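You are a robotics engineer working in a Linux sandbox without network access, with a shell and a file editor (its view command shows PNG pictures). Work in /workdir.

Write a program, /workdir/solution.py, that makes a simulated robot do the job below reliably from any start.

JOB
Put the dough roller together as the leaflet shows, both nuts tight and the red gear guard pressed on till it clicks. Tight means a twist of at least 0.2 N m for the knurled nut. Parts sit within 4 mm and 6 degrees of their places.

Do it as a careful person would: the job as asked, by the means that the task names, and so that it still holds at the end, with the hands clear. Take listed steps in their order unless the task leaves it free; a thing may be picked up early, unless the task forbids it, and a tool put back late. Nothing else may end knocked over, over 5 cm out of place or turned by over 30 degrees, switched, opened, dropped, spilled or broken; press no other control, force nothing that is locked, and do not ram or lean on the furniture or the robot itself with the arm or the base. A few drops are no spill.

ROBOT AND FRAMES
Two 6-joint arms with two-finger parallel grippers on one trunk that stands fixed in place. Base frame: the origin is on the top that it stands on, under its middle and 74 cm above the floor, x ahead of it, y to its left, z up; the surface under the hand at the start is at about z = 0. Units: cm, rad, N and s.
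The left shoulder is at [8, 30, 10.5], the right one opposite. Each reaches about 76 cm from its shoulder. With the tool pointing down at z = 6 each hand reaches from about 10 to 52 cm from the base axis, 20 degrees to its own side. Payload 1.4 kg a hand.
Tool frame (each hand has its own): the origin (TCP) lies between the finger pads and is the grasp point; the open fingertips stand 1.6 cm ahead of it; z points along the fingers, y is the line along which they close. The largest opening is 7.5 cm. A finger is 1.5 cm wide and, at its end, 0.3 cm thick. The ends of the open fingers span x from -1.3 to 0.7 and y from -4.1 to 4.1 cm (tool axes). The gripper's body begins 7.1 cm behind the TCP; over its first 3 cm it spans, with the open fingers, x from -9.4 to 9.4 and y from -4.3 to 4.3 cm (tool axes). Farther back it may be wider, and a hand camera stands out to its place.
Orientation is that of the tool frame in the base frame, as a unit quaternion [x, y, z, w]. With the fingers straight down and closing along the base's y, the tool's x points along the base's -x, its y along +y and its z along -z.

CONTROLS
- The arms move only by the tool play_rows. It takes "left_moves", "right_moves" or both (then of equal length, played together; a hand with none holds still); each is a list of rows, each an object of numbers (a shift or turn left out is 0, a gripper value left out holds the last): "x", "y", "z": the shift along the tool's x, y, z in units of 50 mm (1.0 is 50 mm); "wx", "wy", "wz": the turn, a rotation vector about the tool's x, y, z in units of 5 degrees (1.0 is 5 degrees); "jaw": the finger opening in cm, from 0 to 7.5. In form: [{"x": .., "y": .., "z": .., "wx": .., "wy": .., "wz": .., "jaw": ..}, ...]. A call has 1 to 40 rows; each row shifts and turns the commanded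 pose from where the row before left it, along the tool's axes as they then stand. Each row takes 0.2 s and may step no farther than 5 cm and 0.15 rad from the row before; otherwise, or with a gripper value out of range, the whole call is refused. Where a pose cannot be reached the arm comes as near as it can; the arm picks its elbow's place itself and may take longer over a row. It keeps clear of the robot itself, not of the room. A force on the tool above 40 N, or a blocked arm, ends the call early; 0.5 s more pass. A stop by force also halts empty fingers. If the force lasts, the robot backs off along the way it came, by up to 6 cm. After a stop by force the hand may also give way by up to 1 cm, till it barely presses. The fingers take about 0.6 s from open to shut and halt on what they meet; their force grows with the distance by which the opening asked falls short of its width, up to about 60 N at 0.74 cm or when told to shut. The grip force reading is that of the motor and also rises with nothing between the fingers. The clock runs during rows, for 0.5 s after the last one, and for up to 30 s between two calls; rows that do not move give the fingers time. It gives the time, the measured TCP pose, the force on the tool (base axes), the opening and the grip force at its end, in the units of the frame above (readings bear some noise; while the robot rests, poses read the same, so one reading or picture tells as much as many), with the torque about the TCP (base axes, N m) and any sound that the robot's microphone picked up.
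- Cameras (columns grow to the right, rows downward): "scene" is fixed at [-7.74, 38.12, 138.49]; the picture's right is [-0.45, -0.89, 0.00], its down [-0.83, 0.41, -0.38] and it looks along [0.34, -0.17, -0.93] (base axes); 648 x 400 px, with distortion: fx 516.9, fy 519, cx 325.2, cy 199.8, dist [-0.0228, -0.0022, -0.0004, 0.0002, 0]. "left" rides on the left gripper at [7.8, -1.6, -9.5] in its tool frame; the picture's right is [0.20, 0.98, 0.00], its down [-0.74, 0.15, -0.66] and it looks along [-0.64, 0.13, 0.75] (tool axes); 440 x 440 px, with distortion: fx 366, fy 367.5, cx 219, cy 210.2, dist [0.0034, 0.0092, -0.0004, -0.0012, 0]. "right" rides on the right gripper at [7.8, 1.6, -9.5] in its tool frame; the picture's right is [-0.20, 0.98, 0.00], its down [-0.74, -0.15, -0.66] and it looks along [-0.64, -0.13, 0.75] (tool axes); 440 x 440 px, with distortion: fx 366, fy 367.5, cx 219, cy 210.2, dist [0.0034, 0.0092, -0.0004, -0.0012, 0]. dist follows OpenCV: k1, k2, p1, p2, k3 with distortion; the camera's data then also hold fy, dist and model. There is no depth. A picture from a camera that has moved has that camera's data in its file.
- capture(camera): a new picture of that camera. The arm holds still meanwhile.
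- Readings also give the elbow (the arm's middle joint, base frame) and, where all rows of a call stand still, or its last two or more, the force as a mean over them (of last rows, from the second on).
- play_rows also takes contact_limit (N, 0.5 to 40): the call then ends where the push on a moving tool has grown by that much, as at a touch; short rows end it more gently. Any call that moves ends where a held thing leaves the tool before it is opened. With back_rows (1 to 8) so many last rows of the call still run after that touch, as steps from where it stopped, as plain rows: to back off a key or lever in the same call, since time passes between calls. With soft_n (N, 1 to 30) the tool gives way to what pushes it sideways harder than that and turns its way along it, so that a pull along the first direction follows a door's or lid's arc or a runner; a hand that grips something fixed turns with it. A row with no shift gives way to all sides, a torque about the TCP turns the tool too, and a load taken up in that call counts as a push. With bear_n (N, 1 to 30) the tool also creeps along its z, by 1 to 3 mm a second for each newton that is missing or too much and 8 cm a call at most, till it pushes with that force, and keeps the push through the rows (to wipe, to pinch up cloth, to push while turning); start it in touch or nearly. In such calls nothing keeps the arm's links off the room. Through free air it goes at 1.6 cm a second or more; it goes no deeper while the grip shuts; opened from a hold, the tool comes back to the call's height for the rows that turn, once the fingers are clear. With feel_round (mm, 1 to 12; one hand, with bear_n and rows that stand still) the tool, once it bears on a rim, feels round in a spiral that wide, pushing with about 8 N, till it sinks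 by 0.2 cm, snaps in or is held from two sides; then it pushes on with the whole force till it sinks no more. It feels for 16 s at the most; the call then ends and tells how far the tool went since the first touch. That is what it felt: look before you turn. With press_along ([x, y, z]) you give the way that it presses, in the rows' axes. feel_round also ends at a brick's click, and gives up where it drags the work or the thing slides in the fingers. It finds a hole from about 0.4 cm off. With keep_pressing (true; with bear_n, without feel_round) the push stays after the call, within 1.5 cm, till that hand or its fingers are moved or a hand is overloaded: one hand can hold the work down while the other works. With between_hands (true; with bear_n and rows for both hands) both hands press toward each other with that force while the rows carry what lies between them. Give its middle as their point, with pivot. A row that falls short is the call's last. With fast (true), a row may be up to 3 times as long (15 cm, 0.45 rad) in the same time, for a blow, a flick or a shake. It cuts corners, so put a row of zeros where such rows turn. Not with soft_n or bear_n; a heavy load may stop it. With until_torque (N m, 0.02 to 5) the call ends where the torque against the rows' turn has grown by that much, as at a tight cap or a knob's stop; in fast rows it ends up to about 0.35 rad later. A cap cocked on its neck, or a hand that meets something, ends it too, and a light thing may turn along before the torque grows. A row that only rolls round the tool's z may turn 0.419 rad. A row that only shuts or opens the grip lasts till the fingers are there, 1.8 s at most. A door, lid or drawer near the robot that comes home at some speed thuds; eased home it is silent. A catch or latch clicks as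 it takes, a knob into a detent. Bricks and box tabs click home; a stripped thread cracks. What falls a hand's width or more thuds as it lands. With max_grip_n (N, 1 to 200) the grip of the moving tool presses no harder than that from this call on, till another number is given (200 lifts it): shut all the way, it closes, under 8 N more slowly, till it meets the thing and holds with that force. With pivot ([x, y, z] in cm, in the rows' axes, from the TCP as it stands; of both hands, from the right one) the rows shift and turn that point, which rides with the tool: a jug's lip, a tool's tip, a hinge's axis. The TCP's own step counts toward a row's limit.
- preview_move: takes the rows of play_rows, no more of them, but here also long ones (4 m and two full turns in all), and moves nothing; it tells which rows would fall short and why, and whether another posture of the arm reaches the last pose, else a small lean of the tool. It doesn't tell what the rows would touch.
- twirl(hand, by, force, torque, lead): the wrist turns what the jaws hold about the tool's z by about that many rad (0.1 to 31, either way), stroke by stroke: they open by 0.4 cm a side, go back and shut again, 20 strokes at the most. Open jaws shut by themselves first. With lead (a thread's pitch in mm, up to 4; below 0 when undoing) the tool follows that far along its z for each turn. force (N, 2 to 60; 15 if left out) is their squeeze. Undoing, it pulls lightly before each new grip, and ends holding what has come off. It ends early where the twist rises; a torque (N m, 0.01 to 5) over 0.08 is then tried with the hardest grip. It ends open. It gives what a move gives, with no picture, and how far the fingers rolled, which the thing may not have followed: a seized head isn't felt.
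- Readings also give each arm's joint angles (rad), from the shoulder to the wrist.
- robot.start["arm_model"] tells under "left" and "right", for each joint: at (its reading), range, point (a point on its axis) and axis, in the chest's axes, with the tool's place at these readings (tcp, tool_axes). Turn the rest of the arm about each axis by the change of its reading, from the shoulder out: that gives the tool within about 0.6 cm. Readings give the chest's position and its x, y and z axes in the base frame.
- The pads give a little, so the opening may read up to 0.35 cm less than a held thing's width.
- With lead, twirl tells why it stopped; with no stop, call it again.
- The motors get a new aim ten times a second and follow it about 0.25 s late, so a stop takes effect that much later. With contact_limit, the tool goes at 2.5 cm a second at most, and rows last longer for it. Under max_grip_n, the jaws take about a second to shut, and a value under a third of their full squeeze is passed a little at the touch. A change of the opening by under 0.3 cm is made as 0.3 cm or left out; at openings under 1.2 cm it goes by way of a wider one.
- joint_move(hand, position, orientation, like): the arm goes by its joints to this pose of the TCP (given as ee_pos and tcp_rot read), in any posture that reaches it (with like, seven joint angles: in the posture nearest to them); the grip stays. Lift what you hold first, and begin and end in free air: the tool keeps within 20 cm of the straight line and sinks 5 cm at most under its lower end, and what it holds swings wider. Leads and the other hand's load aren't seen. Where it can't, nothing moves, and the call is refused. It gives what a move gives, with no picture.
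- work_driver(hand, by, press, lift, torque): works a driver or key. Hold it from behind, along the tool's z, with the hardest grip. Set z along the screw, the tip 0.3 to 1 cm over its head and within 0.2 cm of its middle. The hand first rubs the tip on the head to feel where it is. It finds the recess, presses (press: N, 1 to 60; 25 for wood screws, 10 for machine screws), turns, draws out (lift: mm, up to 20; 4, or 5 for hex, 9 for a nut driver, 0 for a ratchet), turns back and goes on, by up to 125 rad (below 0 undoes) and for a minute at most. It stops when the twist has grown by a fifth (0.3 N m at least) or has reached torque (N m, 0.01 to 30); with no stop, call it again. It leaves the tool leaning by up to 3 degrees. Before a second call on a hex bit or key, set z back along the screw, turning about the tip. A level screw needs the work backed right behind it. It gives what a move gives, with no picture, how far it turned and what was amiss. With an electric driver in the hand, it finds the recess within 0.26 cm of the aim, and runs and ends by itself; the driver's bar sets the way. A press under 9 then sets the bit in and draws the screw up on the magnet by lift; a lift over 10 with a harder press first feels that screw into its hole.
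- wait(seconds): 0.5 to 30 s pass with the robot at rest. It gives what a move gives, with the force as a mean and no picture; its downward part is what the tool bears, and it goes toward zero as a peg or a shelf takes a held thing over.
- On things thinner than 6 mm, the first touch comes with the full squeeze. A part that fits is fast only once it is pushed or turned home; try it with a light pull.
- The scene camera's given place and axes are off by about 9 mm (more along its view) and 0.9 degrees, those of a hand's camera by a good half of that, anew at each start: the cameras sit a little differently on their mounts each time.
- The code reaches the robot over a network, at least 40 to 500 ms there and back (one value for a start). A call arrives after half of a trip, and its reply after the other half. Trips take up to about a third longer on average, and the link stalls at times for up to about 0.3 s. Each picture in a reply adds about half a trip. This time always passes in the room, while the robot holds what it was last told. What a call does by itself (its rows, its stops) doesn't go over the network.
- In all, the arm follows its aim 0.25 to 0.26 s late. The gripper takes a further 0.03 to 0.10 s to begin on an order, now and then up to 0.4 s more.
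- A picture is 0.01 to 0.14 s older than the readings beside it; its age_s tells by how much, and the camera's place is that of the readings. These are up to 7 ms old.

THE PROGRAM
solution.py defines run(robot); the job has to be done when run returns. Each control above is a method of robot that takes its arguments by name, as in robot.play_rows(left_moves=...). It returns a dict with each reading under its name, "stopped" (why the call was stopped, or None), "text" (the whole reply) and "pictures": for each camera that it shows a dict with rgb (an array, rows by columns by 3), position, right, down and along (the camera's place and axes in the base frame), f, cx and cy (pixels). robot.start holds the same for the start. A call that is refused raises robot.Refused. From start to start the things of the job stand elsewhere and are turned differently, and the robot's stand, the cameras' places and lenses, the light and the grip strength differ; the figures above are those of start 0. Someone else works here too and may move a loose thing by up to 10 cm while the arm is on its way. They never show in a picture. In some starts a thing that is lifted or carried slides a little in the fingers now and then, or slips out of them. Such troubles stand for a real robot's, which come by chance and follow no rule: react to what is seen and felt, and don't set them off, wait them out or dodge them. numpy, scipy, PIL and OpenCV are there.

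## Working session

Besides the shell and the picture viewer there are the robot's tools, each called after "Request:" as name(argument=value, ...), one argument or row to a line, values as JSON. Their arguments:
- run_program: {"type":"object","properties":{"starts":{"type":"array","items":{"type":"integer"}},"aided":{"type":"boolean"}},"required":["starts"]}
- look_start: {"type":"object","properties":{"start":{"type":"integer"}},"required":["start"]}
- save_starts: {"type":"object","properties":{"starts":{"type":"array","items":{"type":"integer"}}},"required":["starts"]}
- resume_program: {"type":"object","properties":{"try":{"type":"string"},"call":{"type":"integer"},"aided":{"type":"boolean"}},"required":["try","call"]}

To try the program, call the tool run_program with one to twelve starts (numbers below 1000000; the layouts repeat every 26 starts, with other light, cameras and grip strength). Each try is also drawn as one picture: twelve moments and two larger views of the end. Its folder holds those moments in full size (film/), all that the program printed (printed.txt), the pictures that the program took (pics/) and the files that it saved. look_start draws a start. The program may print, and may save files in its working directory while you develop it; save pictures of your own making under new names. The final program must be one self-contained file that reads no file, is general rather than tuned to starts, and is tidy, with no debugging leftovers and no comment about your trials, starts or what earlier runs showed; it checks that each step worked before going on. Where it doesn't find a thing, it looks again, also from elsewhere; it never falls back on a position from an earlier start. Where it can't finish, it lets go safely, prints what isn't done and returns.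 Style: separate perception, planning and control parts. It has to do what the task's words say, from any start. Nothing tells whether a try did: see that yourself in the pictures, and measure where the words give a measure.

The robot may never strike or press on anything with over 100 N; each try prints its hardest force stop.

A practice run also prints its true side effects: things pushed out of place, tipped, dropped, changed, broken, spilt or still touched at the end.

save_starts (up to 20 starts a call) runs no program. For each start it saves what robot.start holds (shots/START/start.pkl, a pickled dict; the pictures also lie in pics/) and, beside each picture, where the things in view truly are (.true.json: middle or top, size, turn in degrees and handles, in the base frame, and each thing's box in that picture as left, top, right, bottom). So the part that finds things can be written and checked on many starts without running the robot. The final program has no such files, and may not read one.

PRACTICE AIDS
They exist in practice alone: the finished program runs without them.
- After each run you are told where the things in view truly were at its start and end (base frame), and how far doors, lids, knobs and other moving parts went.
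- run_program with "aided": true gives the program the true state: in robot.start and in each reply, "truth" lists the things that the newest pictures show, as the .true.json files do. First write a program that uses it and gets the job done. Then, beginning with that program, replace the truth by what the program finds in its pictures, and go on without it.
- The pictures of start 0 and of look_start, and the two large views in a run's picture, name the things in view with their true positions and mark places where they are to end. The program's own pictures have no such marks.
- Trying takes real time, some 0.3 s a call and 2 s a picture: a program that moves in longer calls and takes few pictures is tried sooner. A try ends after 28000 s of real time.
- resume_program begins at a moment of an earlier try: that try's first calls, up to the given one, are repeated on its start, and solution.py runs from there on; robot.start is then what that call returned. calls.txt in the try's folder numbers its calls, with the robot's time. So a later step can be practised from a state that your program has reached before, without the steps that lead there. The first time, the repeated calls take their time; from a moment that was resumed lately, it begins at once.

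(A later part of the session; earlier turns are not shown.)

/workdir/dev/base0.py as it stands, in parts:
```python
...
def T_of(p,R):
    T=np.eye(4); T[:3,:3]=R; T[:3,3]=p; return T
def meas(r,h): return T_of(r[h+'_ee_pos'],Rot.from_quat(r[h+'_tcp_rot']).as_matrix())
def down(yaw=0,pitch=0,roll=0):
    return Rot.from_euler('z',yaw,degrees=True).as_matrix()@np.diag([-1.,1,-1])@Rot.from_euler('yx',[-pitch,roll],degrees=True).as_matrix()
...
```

View /tmp/a.png

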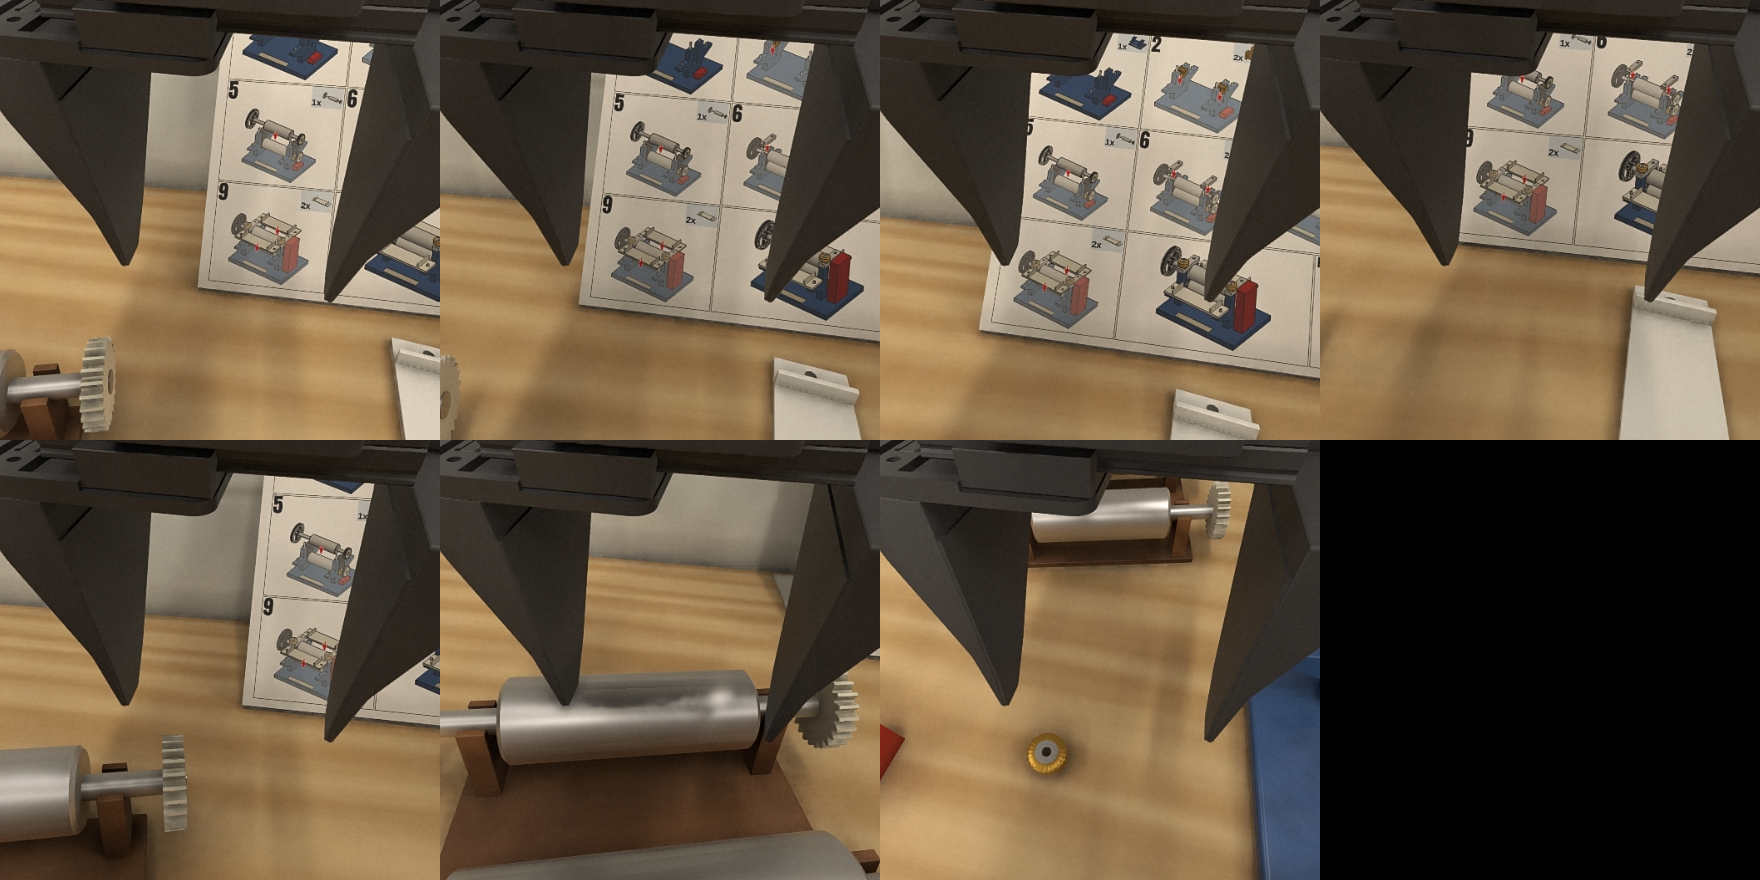

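```bash
cd /workdir; cat > dev/kin0.py <<'EOF'
import numpy as np, pickle
from scipy.spatial.transform import Rotation as Rot
def rodr(a,t):
    K=np.array([[0,-a[2],a[1]],[a[2],0,-a[0]],[-a[1],a[0],0]])
    return np.eye(3)+np.sin(t)*K+(1-np.cos(t))*K@K
class Kin:
    def __init__(s,start,h):
        m=start['arm_model'][h]; idx=[0,1,3,4,5,6]; s.idx=idx
        o=np.array(start['chest position']); A=np.array(start['chest axes']).T
        s.q0=np.array(m['at'])[idx]; s.lim=np.array(m['range'])[idx]
        s.P=np.array(m['point'])[idx]@A.T+o; s.A=np.array(m['axis'])[idx]@A.T
        s.A/=np.linalg.norm(s.A,axis=1)[:,None]
        s.T0=np.eye(4); s.T0[:3,3]=A@m['tcp']+o
        U,_,V=np.linalg.svd(A@np.array(m['tool_axes']).T); s.T0[:3,:3]=U@V
    def chain(s,q):
        T=np.eye(4); P=[];A=[]
        for i in range(6):
            P.append(T[:3,:3]@s.P[i]+T[:3,3]); A.append(T[:3,:3]@s.A[i])
            E=np.eye(4); R=rodr(s.A[i],q[i]-s.q0[i]); E[:3,:3]=R; E[:3,3]=s.P[i]-R@s.P[i]
            T=T@E
        return T@s.T0,np.array(P),np.array(A)
    def fk(s,q): return s.chain(q)[0]
    def ik(s,T,q=None,n=30):
        q=np.array([0,.45,1.34,1.36,1.57,0]) if q is None else np.array(q,float)
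        for _ in range(n):
            M,P,A=s.chain(q)
            e=np.r_[T[:3,3]-M[:3,3],20*Rot.from_matrix(T[:3,:3]@M[:3,:3].T).as_rotvec()]
            if np.abs(e).max()<1e-3: return q,True
            J=np.vstack([np.cross(A,M[:3,3]-P).T,20*A.T])
            d=np.linalg.solve(J.T@J+1e-1*np.eye(6),J.T@e)
            q=q+d*min(1,0.5/np.abs(d).max())
        return q,False
    def margin(s,q): return np.minimum(q-s.lim[:,0],s.lim[:,1]-q)
EOF
python3 -c "
import sys; sys.path.insert(0,'dev')
from kin0 import *; from base0 import *
L=pickle.load(open('runs/003_start0/log.pkl','rb'))
K=Kin(L[0][2],'left')
for n,k,r in L:
    if n=='play_rows':
        q=np.array(r['left_joint angles'])[K.idx]; T=K.fk(q); M=meas(r,'left')
        print(np.round(T[:3,3]-M[:3,3],2),np.round(np.degrees(Rot.from_matrix(T[:3,:3]@M[:3,:3].T).as_rotvec()),2))
np.set_printoptions(precision=3,suppress=True,linewidth=200)
for s in (0,1,2,4,19):
  st=pickle.load(open(f'shots/{s}/start.pkl','rb'))
  for h in ('left','right'):
    K=Kin(st,h); T,P,A=K.chain(np.array([0,0,np.pi/2,np.pi/2,np.pi/2,0]))
    print(s,h,T[:3,3],P.ravel(), A[[0,4,5]].ravel())
K=Kin(L[0][2],'left')
for yaw in (0,45,90,110):
  print('yaw',yaw)
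  for r in range(10,66,5):
    zs=[]
    for z in np.arange(0,30,0.5):
        q,ok=K.ik(T_of([6+r,30,z],down(yaw)))
        if ok and K.margin(q).min()>0: zs.append(z)
    print(r,(min(zs),max(zs)) if zs else None,end='; ')
  print()
"
```

```text
[ 0.03  0.   -0.02] [-0.04  0.02 -0.  ]
[ 0.03  0.   -0.02] [-0.04  0.02 -0.  ]
[ 0.03  0.   -0.02] [-0.04  0.02 -0.  ]
[0.01 0.03 0.  ] [ 0.05 -0.03 -0.01]
[ 0.03  0.04 -0.  ] [ 0.01 -0.18  0.02]
[0.02 0.04 0.02] [0.07 0.03 0.06]
[ 0.04  0.03 -0.02] [ 0.09 -0.02  0.12]
[ 0.04 -0.03  0.01] [-0.05 -0.03  0.05]
[-0.02 -0.07 -0.05] [-0.11  0.04 -0.12]
[ 0.    0.01 -0.07] [-0.04  0.04 -0.04]
[-0.02  0.02 -0.03] [0.09 0.03 0.13]
[ 0.02 -0.01  0.03] [ 0.04 -0.01 -0.06]
0 left [28.11  29.997 18.863] [ 6.01  30.     6.4    8.01  29.994 10.49   8.004 30.002 36.893 32.506 29.994 42.893 36.463 30.    35.494 32.509 29.995 31.962] [ 0.  0. -1.  1. -0.  0. -0.  0.  1.]
0 right [ 28.116 -29.995  18.865] [  6.01  -30.      6.4     8.01  -29.993  10.49    8.007 -29.993  36.889  32.508 -29.999  42.89   36.46  -29.994  35.495  32.513 -29.997  31.965] [ 0.  0.  1. -1. -0. -0.  0.  0. -1.]
1 left [28.105 29.981 18.875] [ 6.01  29.98   6.41   8.01  29.981 10.5    8.011 29.976 36.907 32.514 29.977 42.904 36.455 29.978 35.497 32.503 29.977 31.973] [ 0.  0. -1.  1. -0. -0.  0.  0.  1.]
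1 right [ 28.11  -30.019  18.869] [  6.01  -30.02    6.41    8.01  -30.015  10.5     8.004 -30.019  36.901  32.513 -30.013  42.897  36.462 -30.02   35.504  32.509 -30.025  31.971] [ 0.  0.  1. -1.  0.  0. -0.  0. -1.]
2 left [28.101 30.001 18.869] [ 6.    30.     6.4    8.    29.993 10.49   7.998 29.994 36.893 32.499 29.993 42.892 36.447 29.997 35.494 32.503 30.001 31.961] [ 0.  0. -1.  1. -0. -0. -0. -0.  1.]
2 right [ 28.101 -30.     18.869] [  6.    -30.      6.4     8.    -29.993  10.49    7.997 -30.003  36.894  32.498 -30.     42.896  36.442 -30.004  35.501  32.495 -29.999  31.97 ] [ 0.  0.  1. -1. -0. -0.  0.  0. -1.]
4 left [28.099 30.012 18.863] [ 6.    30.     6.4    8.004 29.995 10.49   8.    29.995 36.888 32.499 30.002 42.896 36.451 30.    35.491 32.492 30.002 31.966] [ 0.  0. -1.  1.  0. -0.  0. -0.  1.]
4 right [ 28.096 -29.997  18.867] [  6.    -30.      6.4     8.    -29.995  10.49    7.997 -29.994  36.894  32.498 -29.993  42.891  36.447 -30.001  35.494  32.501 -30.003  31.968] [ 0.  0.  1. -1. -0. -0.  0. -0. -1.]
19 left [28.087 29.995 18.863] [ 5.99  29.99   6.4    7.99  29.983 10.49   7.991 29.987 36.892 32.486 29.99  42.893 36.443 29.995 35.499 32.493 29.988 31.961] [ 0.  0. -1.  1. -0.  0. -0. -0.  1.]
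19 right [ 28.083 -30.009  18.863] [  5.99  -30.01    6.4     7.994 -30.004  10.49    7.985 -30.01   36.89   32.487 -30.009  42.884  36.442 -30.014  35.491  32.49  -30.01   31.955] [ 0.  0.  1. -1.  0.  0. -0.  0. -1.]
yaw 0
10 (np.float64(0.0), np.float64(14.5)); 15 (np.float64(0.0), np.float64(16.5)); 20 (np.float64(0.0), np.float64(17.5)); 25 (np.float64(0.0), np.float64(17.5)); 30 (np.float64(0.0), np.float64(16.5)); 35 (np.float64(0.0), np.float64(14.5)); 40 (np.float64(0.0), np.float64(11.0)); 45 (np.float64(0.0), np.float64(5.0)); 50 None; 55 None; 60 None; 65 None; 
yaw 45
10 (np.float64(0.0), np.float64(14.0)); 15 (np.float64(0.0), np.float64(16.5)); 20 (np.float64(0.0), np.float64(17.5)); 25 (np.float64(0.0), np.float64(17.5)); 30 (np.float64(0.0), np.float64(17.0)); 35 (np.float64(0.0), np.float64(15.0)); 40 (np.float64(0.0), np.float64(12.0)); 45 (np.float64(0.0), np.float64(6.5)); 50 None; 55 None; 60 None; 65 None; 
yaw 90
10 (np.float64(0.0), np.float64(12.5)); 15 (np.float64(0.0), np.float64(15.5)); 20 (np.float64(0.0), np.float64(17.0)); 25 (np.float64(0.0), np.float64(17.5)); 30 (np.float64(0.0), np.float64(17.5)); 35 (np.float64(0.0), np.float64(16.5)); 40 (np.float64(0.0), np.float64(14.0)); 45 (np.float64(0.0), np.float64(10.0)); 50 (np.float64(0.0), np.float64(3.5)); 55 None; 60 None; 65 None; 
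yaw 110
10 (np.float64(0.0), np.float64(11.5)); 15 (np.float64(0.0), np.float64(14.5)); 20 (np.float64(0.0), np.float64(16.5)); 25 (np.float64(0.0), np.float64(17.5)); 30 (np.float64(0.0), np.float64(17.5)); 35 (np.float64(0.0), np.float64(17.0)); 40 (np.float64(0.0), np.float64(15.0)); 45 (np.float64(0.0), np.float64(11.5)); 50 (np.float64(0.0), np.float64(6.0)); 55 None; 60 None; 65 None; 
```

```bash
cd /workdir; cat > dev/base1.py <<'EOF'
import numpy as np, pickle, time, os, sys
from scipy.spatial.transform import Rotation as Rot
np.set_printoptions(precision=2,suppress=True,linewidth=200)
LOG=[]
def T_of(p,R):
    T=np.eye(4); T[:3,:3]=R; T[:3,3]=p; return T
def meas(r,h): return T_of(r[h+'_ee_pos'],Rot.from_quat(r[h+'_tcp_rot']).as_matrix())
def Rx(a): c,s=np.cos(a),np.sin(a); return np.array([[1,0,0],[0,c,-s],[0,s,c]])
def Ry(a): c,s=np.cos(a),np.sin(a); return np.array([[c,0,s],[0,1,0],[-s,0,c]])
def Rz(a): c,s=np.cos(a),np.sin(a); return np.array([[c,-s,0],[s,c,0],[0,0,1]])
DOWN=np.diag([-1.,1,-1])
def down(yaw=0,pitch=0,roll=0):
    return Rz(np.radians(yaw))@DOWN@Ry(-np.radians(pitch))@Rx(np.radians(roll))
LIM=np.array([[-2.58309, 3.01942], [-1.53589, 2.05949], [0.03491, 3.05433], [-1.53589, 1.53589], [0.03491, 3.10669], [-2.05949, 2.05949]])
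SG={'left':-1,'right':1}
def fk(h,q,all=False):
    s=SG[h]; R=Rz(s*q[0]); p=np.array([6,-30*s,10.495])+R@[2,0,0]; P=[p]
    R=R@Ry(q[1]); p=p+R@[0,0,26.4]; P.append(p)
    R=R@Ry(q[2]-np.pi/2); p=p+R@[24.5,0,6]; P.append(p)
    R=R@Ry(q[3]-np.pi/2); p=p+R@[0,0,-7.4]; P.append(p)
    R=R@Rx(-s*(q[4]-np.pi/2))@Rz(-s*q[5]); p=p+R@[-4.4,0,-16.63]
    T=T_of(p,R@DOWN)
    return (T,P) if all else T
def ik(h,T):
    s=SG[h]; R=T[:3,:3]@DOWN; w=T[:3,3]-R@[-4.4,0,-16.63]-[6,-30*s,10.495]
    ph=np.arctan2(w[1],w[0]); R1=Rz(-ph)@R
    b=-np.arcsin(np.clip(R1[1,2],-1,1)); a=np.arctan2(R1[0,2],R1[2,2]); c=np.arctan2(R1[1,0],R1[1,1])
    x=np.hypot(w[0],w[1])-2+7.4*np.sin(a); z=w[2]+7.4*np.cos(a)
    L1=26.4; L2=np.hypot(24.5,6); d2=x*x+z*z
    ce=(d2-L1*L1-L2*L2)/(2*L1*L2)
    if abs(ce)>1: return None
    e=np.arccos(ce); q2=np.arctan2(x,z)-np.arctan2(L2*np.sin(e),L1+L2*ce); q3=e+np.arctan2(6,24.5)
    return np.array([s*ph,q2,q3,a+np.pi-q2-q3,np.pi/2-s*b,-s*c])
def margin(q): return -9 if q is None else np.minimum(q-LIM[:,0],LIM[:,1]-q).min()
def joints(r,h): return np.array(r[h+'_joint angles'])[[0,1,3,4,5,6]]
def row(A,B):
    s=A[:3,:3].T@(B[:3,3]-A[:3,3])/5; w=np.degrees(Rot.from_matrix(A[:3,:3].T@B[:3,:3]).as_rotvec())/5
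    return dict(zip(('x','y','z','wx','wy','wz'),map(float,np.r_[s,w])))
def lerp(A,B,t):
    rv=Rot.from_matrix(A[:3,:3].T@B[:3,:3]).as_rotvec()
    return T_of(A[:3,3]+t*(B[:3,3]-A[:3,3]),A[:3,:3]@Rot.from_rotvec(rv*t).as_matrix())
def gap(A,B): return np.linalg.norm(A[:3,3]-B[:3,3]),Rot.from_matrix(A[:3,:3].T@B[:3,:3]).magnitude()
def camT(p):
    U,_,V=np.linalg.svd(np.c_[p['right'],p['down'],p['along']]); return T_of(p['position'],U@V)
def look(h,mount,target,dist,az,el,roll=0,off=(0,0)):
    az,el=np.radians([az,el]); z=np.array([np.cos(az)*np.cos(el),np.sin(az)*np.cos(el),-np.sin(el)])
    x=np.array([-np.sin(az),np.cos(az),0]); R=np.c_[x,np.cross(z,x),z]
    p=np.array(target)-dist*z
    R=R@Rx(np.radians(-off[1]))@Ry(np.radians(off[0]))@Rz(np.radians(roll))
    return T_of(p,R)@np.linalg.inv(mount)
class B:
    def __init__(s,robot):
        s.r=robot; s.last=robot.start; s.cmd={h:meas(robot.start,h) for h in('left','right')}
        s.mount={h:np.linalg.inv(meas(robot.start,h))@camT(robot.start['pictures'][h]) for h in s.cmd} if robot.start['pictures'] else None
        LOG.append(('start',{},robot.start))
    def call(s,name,**k):
        r=getattr(s.r,name)(**k)
        LOG.append((name,k,r))
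        if 'left_ee_pos' in r: s.last=r
        return r
    def path(s,h,Ts,jaw=None,quiet=False,**k):
        A=s.cmd[h]; rows=[]
        for T in Ts: rows.append(row(A,T)); A=T
        if jaw is not None: rows[0]['jaw']=jaw
        for i in range(0,len(rows),40): r=s.call('play_rows',**{h+'_moves':rows[i:i+40]},**k)
        s.cmd[h]=A; M=meas(r,h)
        if not quiet: print('go',h,A[:3,3],'err',M[:3,3]-A[:3,3],np.degrees(Rot.from_matrix(M[:3,:3]@A[:3,:3].T).as_rotvec()),'dq',np.degrees(joints(r,h)-ik(h,A)),r['stopped'],r[h+'_contact_force'],'t',r['time'],[v for a,v in r.items() if not a.startswith(('left_','right_','chest','truth','pict','text','time','stopped')) and 'allow' not in a])
        return r
    def line(s,h,T,step=4,**k):
        d,a=gap(s.cmd[h],T); n=max(1,int(np.ceil(max(d/step,a/0.13))))
        return s.path(h,[lerp(s.cmd[h],T,(i+1)/n) for i in range(n)],**k)
    def goj(s,h,T,**k):
        q0=ik(h,s.cmd[h]); q1=ik(h,T)
        if margin(q1)<0.03: print('unreachable',T[:3,3],q1); return None
        n=1
        while True:
            Ts=[fk(h,q0+(q1-q0)*i/n) for i in range(n+1)]
            g=np.array([gap(a,b) for a,b in zip(Ts,Ts[1:])]).max(0)
            if g[0]<4 and g[1]<0.13: break
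            n+=1
        return s.path(h,Ts[1:],**k)
    def cap(s,c): return s.call('capture',camera=c)
def dump():
    pickle.dump(LOG,open('log.pkl','wb'))
EOF
python3 -c "
import sys; sys.path.insert(0,'dev')
from base1 import *
st=pickle.load(open('shots/4/start.pkl','rb'))
for h in ('left','right'):
    q=joints(st,h); print(fk(h,q)-meas(st,h), ik(h,meas(st,h))-q)
st=pickle.load(open('shots/0/start.pkl','rb'))
m=np.linalg.inv(meas(st,'left'))@camT(st['pictures']['left']); print(m)
for y in (26,18,10,2):
  for z,x in ((20,81),(12,77)):
    T=look('left',m,[x,y,z],24,-5,25); print(T[:3,3],T[:3,2],ik('left',T))
for s in range(0,40,4):
    st=pickle.load(open(f'shots/{s}/start.pkl','rb'))
    for h in ('left','right'):
        p=st['pictures'][h]; m=np.linalg.inv(meas(st,h))@camT(p); print(s,h,m[:3,3],m[:3,2],p['f'],p['cx'],p['cy'],p['rgb'].shape,meas(st,h)[:3,3])
"
```

```text
[[ 0.   -0.    0.   -0.05]
 [-0.   -0.   -0.   -0.02]
 [-0.   -0.   -0.    0.02]
 [ 0.    0.    0.    0.  ]] [ 0.  0. -0. -0.  0.  0.]
[[-0.    0.    0.    0.  ]
 [ 0.    0.   -0.   -0.02]
 [-0.   -0.   -0.    0.07]
 [ 0.    0.    0.    0.  ]] [ 0.  0.  0. -0. -0. -0.]
[[ 0.2  -0.74 -0.64  7.77]
 [ 0.98  0.15  0.13 -1.71]
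 [-0.   -0.65  0.76 -9.48]
 [ 0.    0.    0.    1.  ]]
[70.43 27.01 24.74] [ 0.41 -0.04 -0.91] None
[66.43 27.01 16.74] [ 0.41 -0.04 -0.91] None
[70.43 19.01 24.74] [ 0.41 -0.04 -0.91] None
[66.43 19.01 16.74] [ 0.41 -0.04 -0.91] None
[70.43 11.01 24.74] [ 0.41 -0.04 -0.91] None
[66.43 11.01 16.74] [ 0.41 -0.04 -0.91] None
[70.43  3.01 24.74] [ 0.41 -0.04 -0.91] None
[66.43  3.01 16.74] [ 0.41 -0.04 -0.91] None
0 left [ 7.77 -1.71 -9.48] [-0.64  0.13  0.76] 366.0 219.0 210.2 (440, 440, 3) [39.9  29.63 10.86]
0 right [ 7.8   1.63 -9.47] [-0.64 -0.13  0.75] 366.0 219.0 210.2 (440, 440, 3) [ 39.84 -29.63  11.9 ]
4 left [ 7.78 -1.55 -9.47] [-0.64  0.13  0.75] 366.0 219.0 210.2 (440, 440, 3) [18.65 62.44 11.05]
4 right [ 7.81  1.57 -9.48] [-0.64 -0.14  0.75] 366.0 219.0 210.2 (440, 440, 3) [ 40.05 -29.6   11.65]
8 left [ 7.69 -1.61 -9.46] [-0.64  0.13  0.75] 366.0 219.0 210.2 (440, 440, 3) [39.67 29.61 10.4 ]
8 right [ 7.81  1.61 -9.48] [-0.64 -0.13  0.75] 366.0 219.0 210.2 (440, 440, 3) [ 39.88 -29.63  11.76]
12 left [ 7.73 -1.56 -9.47] [-0.64  0.13  0.75] 366.0 219.0 210.2 (440, 440, 3) [39.76 29.63 11.27]
12 right [ 7.82  1.6  -9.48] [-0.64 -0.13  0.75] 366.0 219.0 210.2 (440, 440, 3) [ 39.77 -29.66  11.98]
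16 left [ 7.71 -1.55 -9.46] [-0.64  0.13  0.75] 366.0 219.0 210.2 (440, 440, 3) [21.31 51.46 11.91]
16 right [ 7.84  1.61 -9.52] [-0.64 -0.13  0.75] 366.0 219.0 210.2 (440, 440, 3) [ 39.5  -29.66  12.59]
20 left [ 7.83 -1.7  -9.48] [-0.64  0.13  0.75] 366.0 219.0 210.2 (440, 440, 3) [39.79 29.68 12.41]
20 right [ 7.77  1.63 -9.47] [-0.64 -0.13  0.75] 366.0 219.0 210.2 (440, 440, 3) [ 15.79 -54.18  12.37]
24 left [ 7.77 -1.53 -9.48] [-0.64  0.13  0.75] 366.0 219.0 210.2 (440, 440, 3) [39.46 29.64 11.27]
24 right [ 7.82  1.57 -9.47] [-0.64 -0.13  0.75] 366.0 219.0 210.2 (440, 440, 3) [ 39.95 -29.64  11.89]
28 left [ 7.81 -1.69 -9.38] [-0.64  0.13  0.76] 366.0 219.0 210.2 (440, 440, 3) [39.83 29.63 11.23]
28 right [ 7.7   1.64 -9.36] [-0.64 -0.13  0.76] 366.0 219.0 210.2 (440, 440, 3) [ 39.82 -29.64  11.9 ]
32 left [ 7.93 -1.61 -9.45] [-0.64  0.13  0.75] 366.0 219.0 210.2 (440, 440, 3) [39.43 29.63 13.94]
32 right [ 7.75  1.63 -9.49] [-0.65 -0.13  0.75] 366.0 219.0 210.2 (440, 440, 3) [ 40.01 -29.6   11.61]
36 left [ 7.86 -1.63 -9.47] [-0.64  0.13  0.75] 366.0 219.0 210.2 (440, 440, 3) [39.73 29.63 11.19]
36 right [ 7.74  1.59 -9.48] [-0.64 -0.13  0.75] 366.0 219.0 210.2 (440, 440, 3) [ 39.85 -29.61  11.88]
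```

```bash
cd /workdir; cat > exp/e2.py <<'EOF'
def run(robot):
    b=B(robot); h='left'; m=b.mount[h]
    try:
        b.goj(h,T_of([45,28,22],down(0,30)))
        for z,x,ys in ((21,80,(24,13,2)),(13,76,(2,13,24)),(5,73,(18,7,-1))):
            for y in ys:
                for el in (25,20,15,10,5,0):
                    T=look(h,m,[x,y,z],22,np.degrees(np.arctan2(y-30,x-6)),el)
                    if margin(ik(h,T))>0.06: break
                if b.goj(h,T): b.cap(h)
        b.goj(h,T_of([45,28,25],down(0,40)))
    finally: dump()
EOF
cat dev/base1.py exp/e2.py > solution.py
```

```text
(no output)
```

Request:
run_program(
  starts=[0],
)

```text
start 0: the program ran to its end; ended at 12 s after 12 calls; force stops 0; side effects: none; picture: runs/004_start0/film.png
truly, at the start (base frame, cm): roller frame middle [27.2, 17.2, 6.9], turned 6.0 degrees; short bearing middle [44.7, 8.1, 1.2], turned 172.0 degrees; tall bearing middle [12.9, -16.4, 2.1], turned 131.0 degrees; bearing cap middle [31.6, -13.8, 0.6], turned 146.0 degrees; short bearing middle [36.9, -27.8, 1.2], turned 112.0 degrees; tall bearing middle [38.7, -19.5, 2.1], turned 130.0 degrees; bearing cap middle [28.9, -0.5, 0.6], turned 78.0 degrees; plain roll middle [44.7, 39.1, 4.6], turned -78.0 degrees; handwheel roll middle [53.0, 43.2, 4.6], turned -78.0 degrees; feed plate middle [60.1, -13.0, 0.9], turned -74.0 degrees; feed plate middle [56.2, 12.6, 0.9], turned 168.0 degrees; knurled nut middle [17.9, 0.3, 0.9], turned -168.0 degrees; knurled nut middle [24.3, 39.5, 0.9], turned -46.0 degrees; gear guard middle [20.7, 52.4, 6.0], turned -96.0 degrees; roll rest middle [49.0, 41.1, 2.4], turned -78.0 degrees; plate rest middle [48.4, -10.3, 0.6], turned -85.0 degrees
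truly, at the end (base frame, cm): roller frame middle [27.2, 17.2, 6.9], turned 6.0 degrees; short bearing middle [44.7, 8.1, 1.2], turned 172.0 degrees; tall bearing middle [12.9, -16.4, 2.1], turned 131.0 degrees; bearing cap middle [31.6, -13.8, 0.6], turned 146.0 degrees; short bearing middle [36.9, -27.8, 1.2], turned 112.0 degrees; tall bearing middle [38.7, -19.5, 2.1], turned 130.0 degrees; bearing cap middle [28.9, -0.5, 0.6], turned 78.0 degrees; plain roll middle [44.7, 39.1, 4.6], turned -78.0 degrees; handwheel roll middle [53.0, 43.2, 4.6], turned -78.0 degrees; feed plate middle [60.1, -13.0, 0.9], turned -74.0 degrees; feed plate middle [56.2, 12.6, 0.9], turned 168.0 degrees; knurled nut middle [17.9, 0.3, 0.9], turned -168.0 degrees; knurled nut middle [24.3, 39.5, 0.9], turned -46.0 degrees; gear guard middle [20.7, 52.4, 6.0], turned -96.0 degrees; plate rest middle [48.4, -10.3, 0.6], turned -85.0 degrees; roll rest middle [49.0, 41.1, 2.4], turned -78.0 degrees
go left [45. 28. 22.] err [-0.15  0.16 -0.28] [-0.33  1.04 -0.09] dq [-0.4   0.43 -0.19  0.7  -0.67 -0.3 ] None [3.3, 0.0, 1.6] t 1.6 []
unreachable [70.41 24.87 20.81] None
unreachable [70.64 15.24 20.81] None
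unreachable [71.03  5.49 20.81] None
unreachable [67.1   5.66 12.81] None
go left [66.67 15.36 12.81] err [-0.31  0.14 -0.35] [0.08 0.91 0.27] dq [-0.03 -0.24  0.77  0.33  0.04  0.27] None [-1.6, 0.7, 0.5] t 3.6 []
go left [66.44 24.91 13.65] err [ 0.08 -0.44  0.3 ] [-0.16 -0.53 -0.2 ] dq [ 0.41 -0.05 -0.2  -0.27  0.09  0.21] None [7.0, -0.7, 2.2] t 5.0 []
go left [63.81 19.74  7.3 ] err [0.07 0.01 0.27] [-0.11 -0.1   0.28] dq [-0.02  0.38 -1.3   0.82  0.1   0.3 ] None [9.4, -0.7, 0.8] t 6.6 []
go left [64.03 10.17  6.48] err [0.11 0.1  0.06] [-0.09  0.14  0.38] dq [-0.2   0.56 -1.15  0.68 -0.    0.19] None [8.0, -4.0, 0.5] t 8.0 []
go left [64.32  3.12  5.65] err [-0.02 -0.12 -0.36] [ 0.06  0.08 -0.14] dq [ 0.13  0.    0.69 -0.65  0.01  0.02] None [-8.4, 4.8, -2.3] t 9.2 []
go left [45. 28. 25.] err [ 0.19 -0.16  0.85] [ 0.04 -0.86 -0.11] dq [ 0.28  0.34 -1.85  0.63  0.15  0.04] None [2.6, -0.6, 2.9] t 12.2 []
```

```bash
cd /workdir; cat > dev/mont.py <<'EOF'
import sys,glob
from PIL import Image
# mont.py out cols scale files...
out,cols,sc=sys.argv[1],int(sys.argv[2]),float(sys.argv[3]); fs=sys.argv[4:]
ims=[Image.open(f).convert('RGB') for f in fs]
ims=[(i.rotate(180) if i.size==(440,440) else i) for i in ims]
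ims=[i.resize((int(i.width*sc),int(i.height*sc)),Image.LANCZOS) for i in ims]
w=max(i.width for i in ims);h=max(i.height for i in ims)
W=Image.new('RGB',(w*cols,h*((len(ims)+cols-1)//cols)))
for k,i in enumerate(ims): W.paste(i,((k%cols)*w,(k//cols)*h))
W.save(out)
EOF
python3 dev/mont.py /tmp/a.png 3 1.5 $(ls runs/004_start0/pics/0*_left.png | tail -n +2)
```

```text
(no output)
```

View /tmp/a.png

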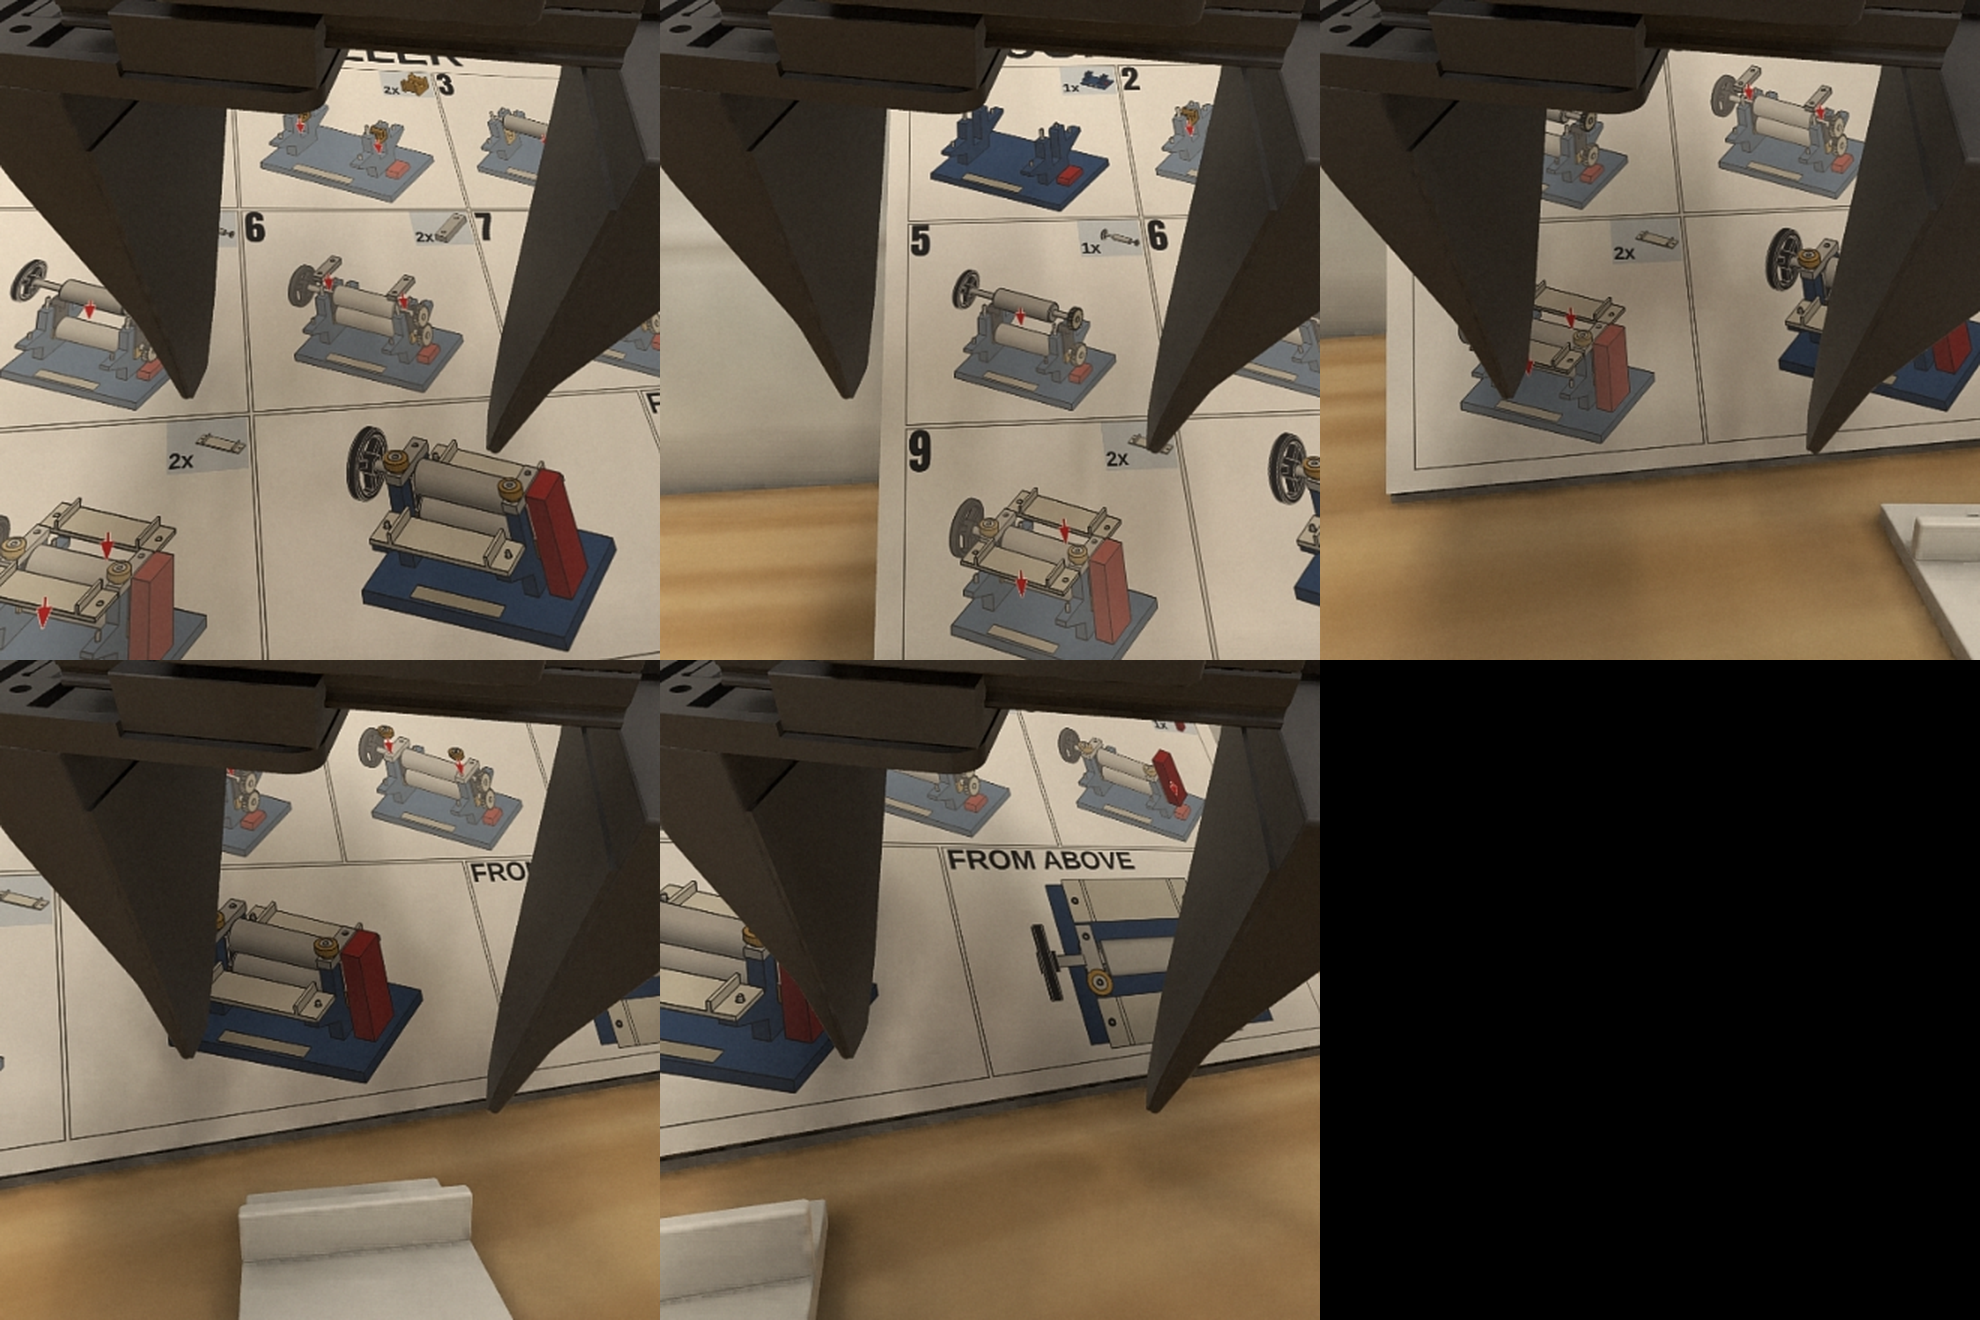

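```bash
cd /workdir
cat > exp/e3.py <<'EOF'
def clear(T,zmin):
    P=np.array([[0,4,1.6],[0,-4,1.6],[-9,4.5,-7],[-9,-4.5,-7],[9.4,4.3,-7],[9.4,-4.3,-7]])@T[:3,:3].T+T[:3,3]
    return P[:,2].min()>zmin
def run(robot):
    b=B(robot)
    try:
        for h,azs in (('left',range(-150,121,30)),('right',range(0,160,30))):
            m=b.mount[h]; home=T_of([38,-30*SG[h],24],down(0,30))
            b.goj(h,home)
            for az in azs:
                for el,tgt,ds in ((32,[27.2,17.2,7],(32,35,38)),(50,[27.2,17.2,6],(28,31,34)),(72,[27.2,17.2,6],(25,27,30))):
                    for d in ds:
                        T=look(h,m,tgt,d,az,el,off=(0,10))
                        if margin(ik(h,T))>0.06 and clear(T,16.5):
                            q0=ik(h,b.cmd[h]);q1=ik(h,T)
                            if all(clear(fk(h,q0+(q1-q0)*t),16) for t in np.linspace(0,1,12)):
                                b.goj(h,T,quiet=True); b.cap(h); print(h,az,el,d); break
            b.goj(h,home); b.goj(h,T_of([20,-55*SG[h],24],down(-60*SG[h],30)))
        b.cap('scene')
    finally: dump()
EOF
cat dev/base1.py exp/e3.py > solution.py
```

```text
(no output)
```

Request:
run_program(
  starts=[0],
  aided=true,
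)

```text
start 0: the program ran to its end; ended at 26 s after 15 calls; force stops 0; side effects: none; picture: runs/005_start0/film.png
truly, at the start (base frame, cm): roller frame middle [27.2, 17.2, 6.9], turned 6.0 degrees; short bearing middle [44.7, 8.1, 1.2], turned 172.0 degrees; tall bearing middle [12.9, -16.4, 2.1], turned 131.0 degrees; bearing cap middle [31.6, -13.8, 0.6], turned 146.0 degrees; short bearing middle [36.9, -27.8, 1.2], turned 112.0 degrees; tall bearing middle [38.7, -19.5, 2.1], turned 130.0 degrees; bearing cap middle [28.9, -0.5, 0.6], turned 78.0 degrees; plain roll middle [44.7, 39.1, 4.6], turned -78.0 degrees; handwheel roll middle [53.0, 43.2, 4.6], turned -78.0 degrees; feed plate middle [60.1, -13.0, 0.9], turned -74.0 degrees; feed plate middle [56.2, 12.6, 0.9], turned 168.0 degrees; knurled nut middle [17.9, 0.3, 0.9], turned -168.0 degrees; knurled nut middle [24.3, 39.5, 0.9], turned -46.0 degrees; gear guard middle [20.7, 52.4, 6.0], turned -96.0 degrees; roll rest middle [49.0, 41.1, 2.4], turned -78.0 degrees; plate rest middle [48.4, -10.3, 0.6], turned -85.0 degrees
truly, at the end (base frame, cm): roller frame middle [27.2, 17.2, 6.9], turned 6.0 degrees; short bearing middle [44.7, 8.1, 1.2], turned 172.0 degrees; tall bearing middle [12.9, -16.4, 2.1], turned 131.0 degrees; bearing cap middle [31.6, -13.8, 0.6], turned 146.0 degrees; short bearing middle [36.9, -27.8, 1.2], turned 112.0 degrees; tall bearing middle [38.7, -19.5, 2.1], turned 130.0 degrees; bearing cap middle [28.9, -0.5, 0.6], turned 78.0 degrees; plain roll middle [44.7, 39.1, 4.6], turned -78.0 degrees; handwheel roll middle [53.0, 43.2, 4.6], turned -78.0 degrees; feed plate middle [60.1, -13.0, 0.9], turned -74.0 degrees; feed plate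 middle [56.2, 12.6, 0.9], turned 168.0 degrees; knurled nut middle [17.9, 0.3, 0.9], turned -168.0 degrees; knurled nut middle [24.3, 39.5, 0.9], turned -46.0 degrees; gear guard middle [20.7, 52.4, 6.0], turned -96.0 degrees; roll rest middle [49.0, 41.1, 2.4], turned -78.0 degrees
go left [38. 30. 24.] err [-0.07 -0.01 -0.07] [-0.08  0.57 -0.14] dq [ 0.    0.3  -0.35  0.51 -0.1  -0.11] None [4.2, -0.6, 3.3] t 1.6 []
left 90 72 25
go left [38. 30. 24.] err [-0.22 -0.15  0.05] [-0.25  0.45  0.05] dq [ 0.11 -0.11 -0.18  0.63 -0.22  0.29] None [-1.8, -1.2, -2.5] t 8.3 []
go left [20. 55. 24.] err [ 0.14  0.27 -0.06] [ 0.02  0.21 -0.24] dq [-0.01  0.67 -0.42 -0.14 -0.06 -0.32] None [-1.3, -1.2, -1.9] t 10.7 []
go right [ 38. -30.  24.] err [ 0.05  0.09 -0.06] [ 0.14 -0.02 -0.08] dq [ 0.17  0.01  0.05 -0.17  0.13  0.29] None [2.9, 0.3, 3.1] t 12.7 []
right 30 32 32
right 60 32 32
right 90 32 32
go right [ 38. -30.  24.] err [ 0.18  0.25 -0.29] [-0.15  0.45  0.55] dq [ 0.52  0.52  0.17 -0.29  0.01 -0.11] None [0.0, 0.9, -0.4] t 23.6 []
go right [ 20. -55.  24.] err [ 0.2  -0.14 -0.02] [-0.12 -0.02  0.12] dq [ 0.22  0.27 -0.14 -0.37  0.06  0.08] None [1.7, -0.4, 1.7] t 26.0 []
```

```bash
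cd /workdir; cat >> dev/base1.py <<'EOF'
GP=np.array([[0,4,1.6],[0,-4,1.6],[0,0,1.6],[-9,4.5,-7],[-9,-4.5,-7],[9.4,4.3,-7],[9.4,-4.3,-7],[-3,5,-3],[-3,-5,-3],[-4.4,0,-17]])
def obst_h(P,things,pad=2.5):
    H=np.zeros(len(P))
    for t in things:
        d=(P[:,:2]-t['centre'][:2])@Rz(np.radians(t['yaw']))[:2,:2]
        m=(np.abs(d)<np.array(t['size'][:2])/2+pad).all(1); H[m]=np.maximum(H[m],t['foot_top_z'][1])
    return H
def clear(T,things,dz=2.5):
    P=GP@T[:3,:3].T+T[:3,3]
    return (P[:,2]>obst_h(P,things)+dz).all() and P[:,0].max()<68 and (np.hypot(P[:,0],P[:,1])>12).all()
def views(b,h,tgt,things,azs,els,ds,off=(0,14),qref=None):
    out=[]
    for az in azs:
        for el in els:
            best=None
            for d in ds:
                for roll in sorted(range(-180,180,10),key=abs):
                    az_,el_=np.radians([az,el]); z=np.array([np.cos(az_)*np.cos(el_),np.sin(az_)*np.cos(el_),-np.sin(el_)])
                    x=np.array([-np.sin(az_),np.cos(az_),0]); R=np.c_[x,np.cross(z,x),z]@Rz(np.radians(roll))@Rx(np.radians(-off[1]))
                    T=T_of(np.array(tgt)-d*z,R)@np.linalg.inv(b.mount[h])
                    q=ik(h,T)
                    if margin(q)>0.06 and T[2,2]<-0.3 and clear(T,things): best=(az,el,d,roll,T); break
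                if best: break
            if best: out.append(best)
    return out
def safe_go(b,h,T,things,**k):
    def free(q0,q1): return all(clear(fk(h,q0+(q1-q0)*t),things,1.8) for t in np.linspace(0,1,25))
    q0=ik(h,b.cmd[h]); q1=ik(h,T)
    if free(q0,q1): return b.goj(h,T,quiet=True,**k)
    rng=np.random.default_rng(0)
    for i in range(2000):
        q=np.clip((q0+q1)/2+rng.normal(size=6)*(0.1+i/2000),LIM[:,0]+.06,LIM[:,1]-.06)
        if fk(h,q)[2,2]<0 and np.abs(ik(h,fk(h,q))-q).max()<1e-3 and free(q0,q) and free(q,q1):
            b.goj(h,fk(h,q),quiet=True); return b.goj(h,T,quiet=True,**k)
    print('no path'); return None
EOF
cat > exp/e3.py <<'EOF'
def run(robot):
    b=B(robot); th=robot.start['truth']
    F=T_of([27.2,17.2,0],Rz(np.radians(6)))
    try:
        h='left'
        for tgt,azs,els,ds in (([27.2,17.2,5],range(-180,180,40),(35,55,75),(30,34,38)),
                               ((F@[6,0,8,1])[:3],range(-150,150,50),(35,60),(17,20,23)),
                               ((F@[-6,0,8,1])[:3],range(-150,150,50),(35,60),(17,20,23))):
            for az,el,d,roll,T in views(b,h,tgt,th,azs,els,ds):
                if safe_go(b,h,T,th): b.cap(h); print(h,az,el,d,roll)
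        safe_go(b,h,T_of([20,55,24],down(60,30)),th)
        h='right'
        for az,el,d,roll,T in views(b,h,[27.2,17.2,5],th,(30,60,90,120),(25,45,65),(28,32,36)):
            if safe_go(b,h,T,th): b.cap(h); print(h,az,el,d,roll)
        safe_go(b,h,T_of([20,-55,24],down(-60,30)),th)
        b.cap('scene')
    finally: dump()
EOF
cat dev/base1.py exp/e3.py > solution.py
```

```text
(no output)
```

Request:
run_program(
  starts=[0],
  aided=true,
)

```text
start 0: the program ran to its end; ended at 61 s after 34 calls; force stops 0; side effects: none; picture: runs/006_start0/film.png
truly, at the start (base frame, cm): roller frame middle [27.2, 17.2, 6.9], turned 6.0 degrees; short bearing middle [44.7, 8.1, 1.2], turned 172.0 degrees; tall bearing middle [12.9, -16.4, 2.1], turned 131.0 degrees; bearing cap middle [31.6, -13.8, 0.6], turned 146.0 degrees; short bearing middle [36.9, -27.8, 1.2], turned 112.0 degrees; tall bearing middle [38.7, -19.5, 2.1], turned 130.0 degrees; bearing cap middle [28.9, -0.5, 0.6], turned 78.0 degrees; plain roll middle [44.7, 39.1, 4.6], turned -78.0 degrees; handwheel roll middle [53.0, 43.2, 4.6], turned -78.0 degrees; feed plate middle [60.1, -13.0, 0.9], turned -74.0 degrees; feed plate middle [56.2, 12.6, 0.9], turned 168.0 degrees; knurled nut middle [17.9, 0.3, 0.9], turned -168.0 degrees; knurled nut middle [24.3, 39.5, 0.9], turned -46.0 degrees; gear guard middle [20.7, 52.4, 6.0], turned -96.0 degrees; roll rest middle [49.0, 41.1, 2.4], turned -78.0 degrees; plate rest middle [48.4, -10.3, 0.6], turned -85.0 degrees
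truly, at the end (base frame, cm): roller frame middle [27.2, 17.2, 6.9], turned 6.0 degrees; short bearing middle [44.7, 8.1, 1.2], turned 172.0 degrees; tall bearing middle [12.9, -16.4, 2.1], turned 131.0 degrees; bearing cap middle [31.6, -13.8, 0.6], turned 146.0 degrees; short bearing middle [36.9, -27.8, 1.2], turned 112.0 degrees; tall bearing middle [38.7, -19.5, 2.1], turned 130.0 degrees; bearing cap middle [28.9, -0.5, 0.6], turned 78.0 degrees; plain roll middle [44.7, 39.1, 4.6], turned -78.0 degrees; handwheel roll middle [53.0, 43.2, 4.6], turned -78.0 degrees; feed plate middle [60.1, -13.0, 0.9], turned -74.0 degrees; feed plate middle [56.2, 12.6, 0.9], turned 168.0 degrees; knurled nut middle [17.9, 0.3, 0.9], turned -168.0 degrees; knurled nut middle [24.3, 39.5, 0.9], turned -46.0 degrees; gear guard middle [20.7, 52.4, 6.0], turned -96.0 degrees; roll rest middle [49.0, 41.1, 2.4], turned -78.0 degrees; plate rest middle [48.4, -10.3, 0.6], turned -85.0 degrees
no path
no path
no path
no path
no path
no path
no path
no path
no path
no path
no path
right 30 45 28 10
right 30 65 28 60
right 60 25 32 90
right 60 45 28 0
right 60 65 28 80
right 90 25 28 0
right 90 45 28 130
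right 90 65 28 -60
right 120 25 32 0
right 120 45 28 -20
right 120 65 28 -50
```

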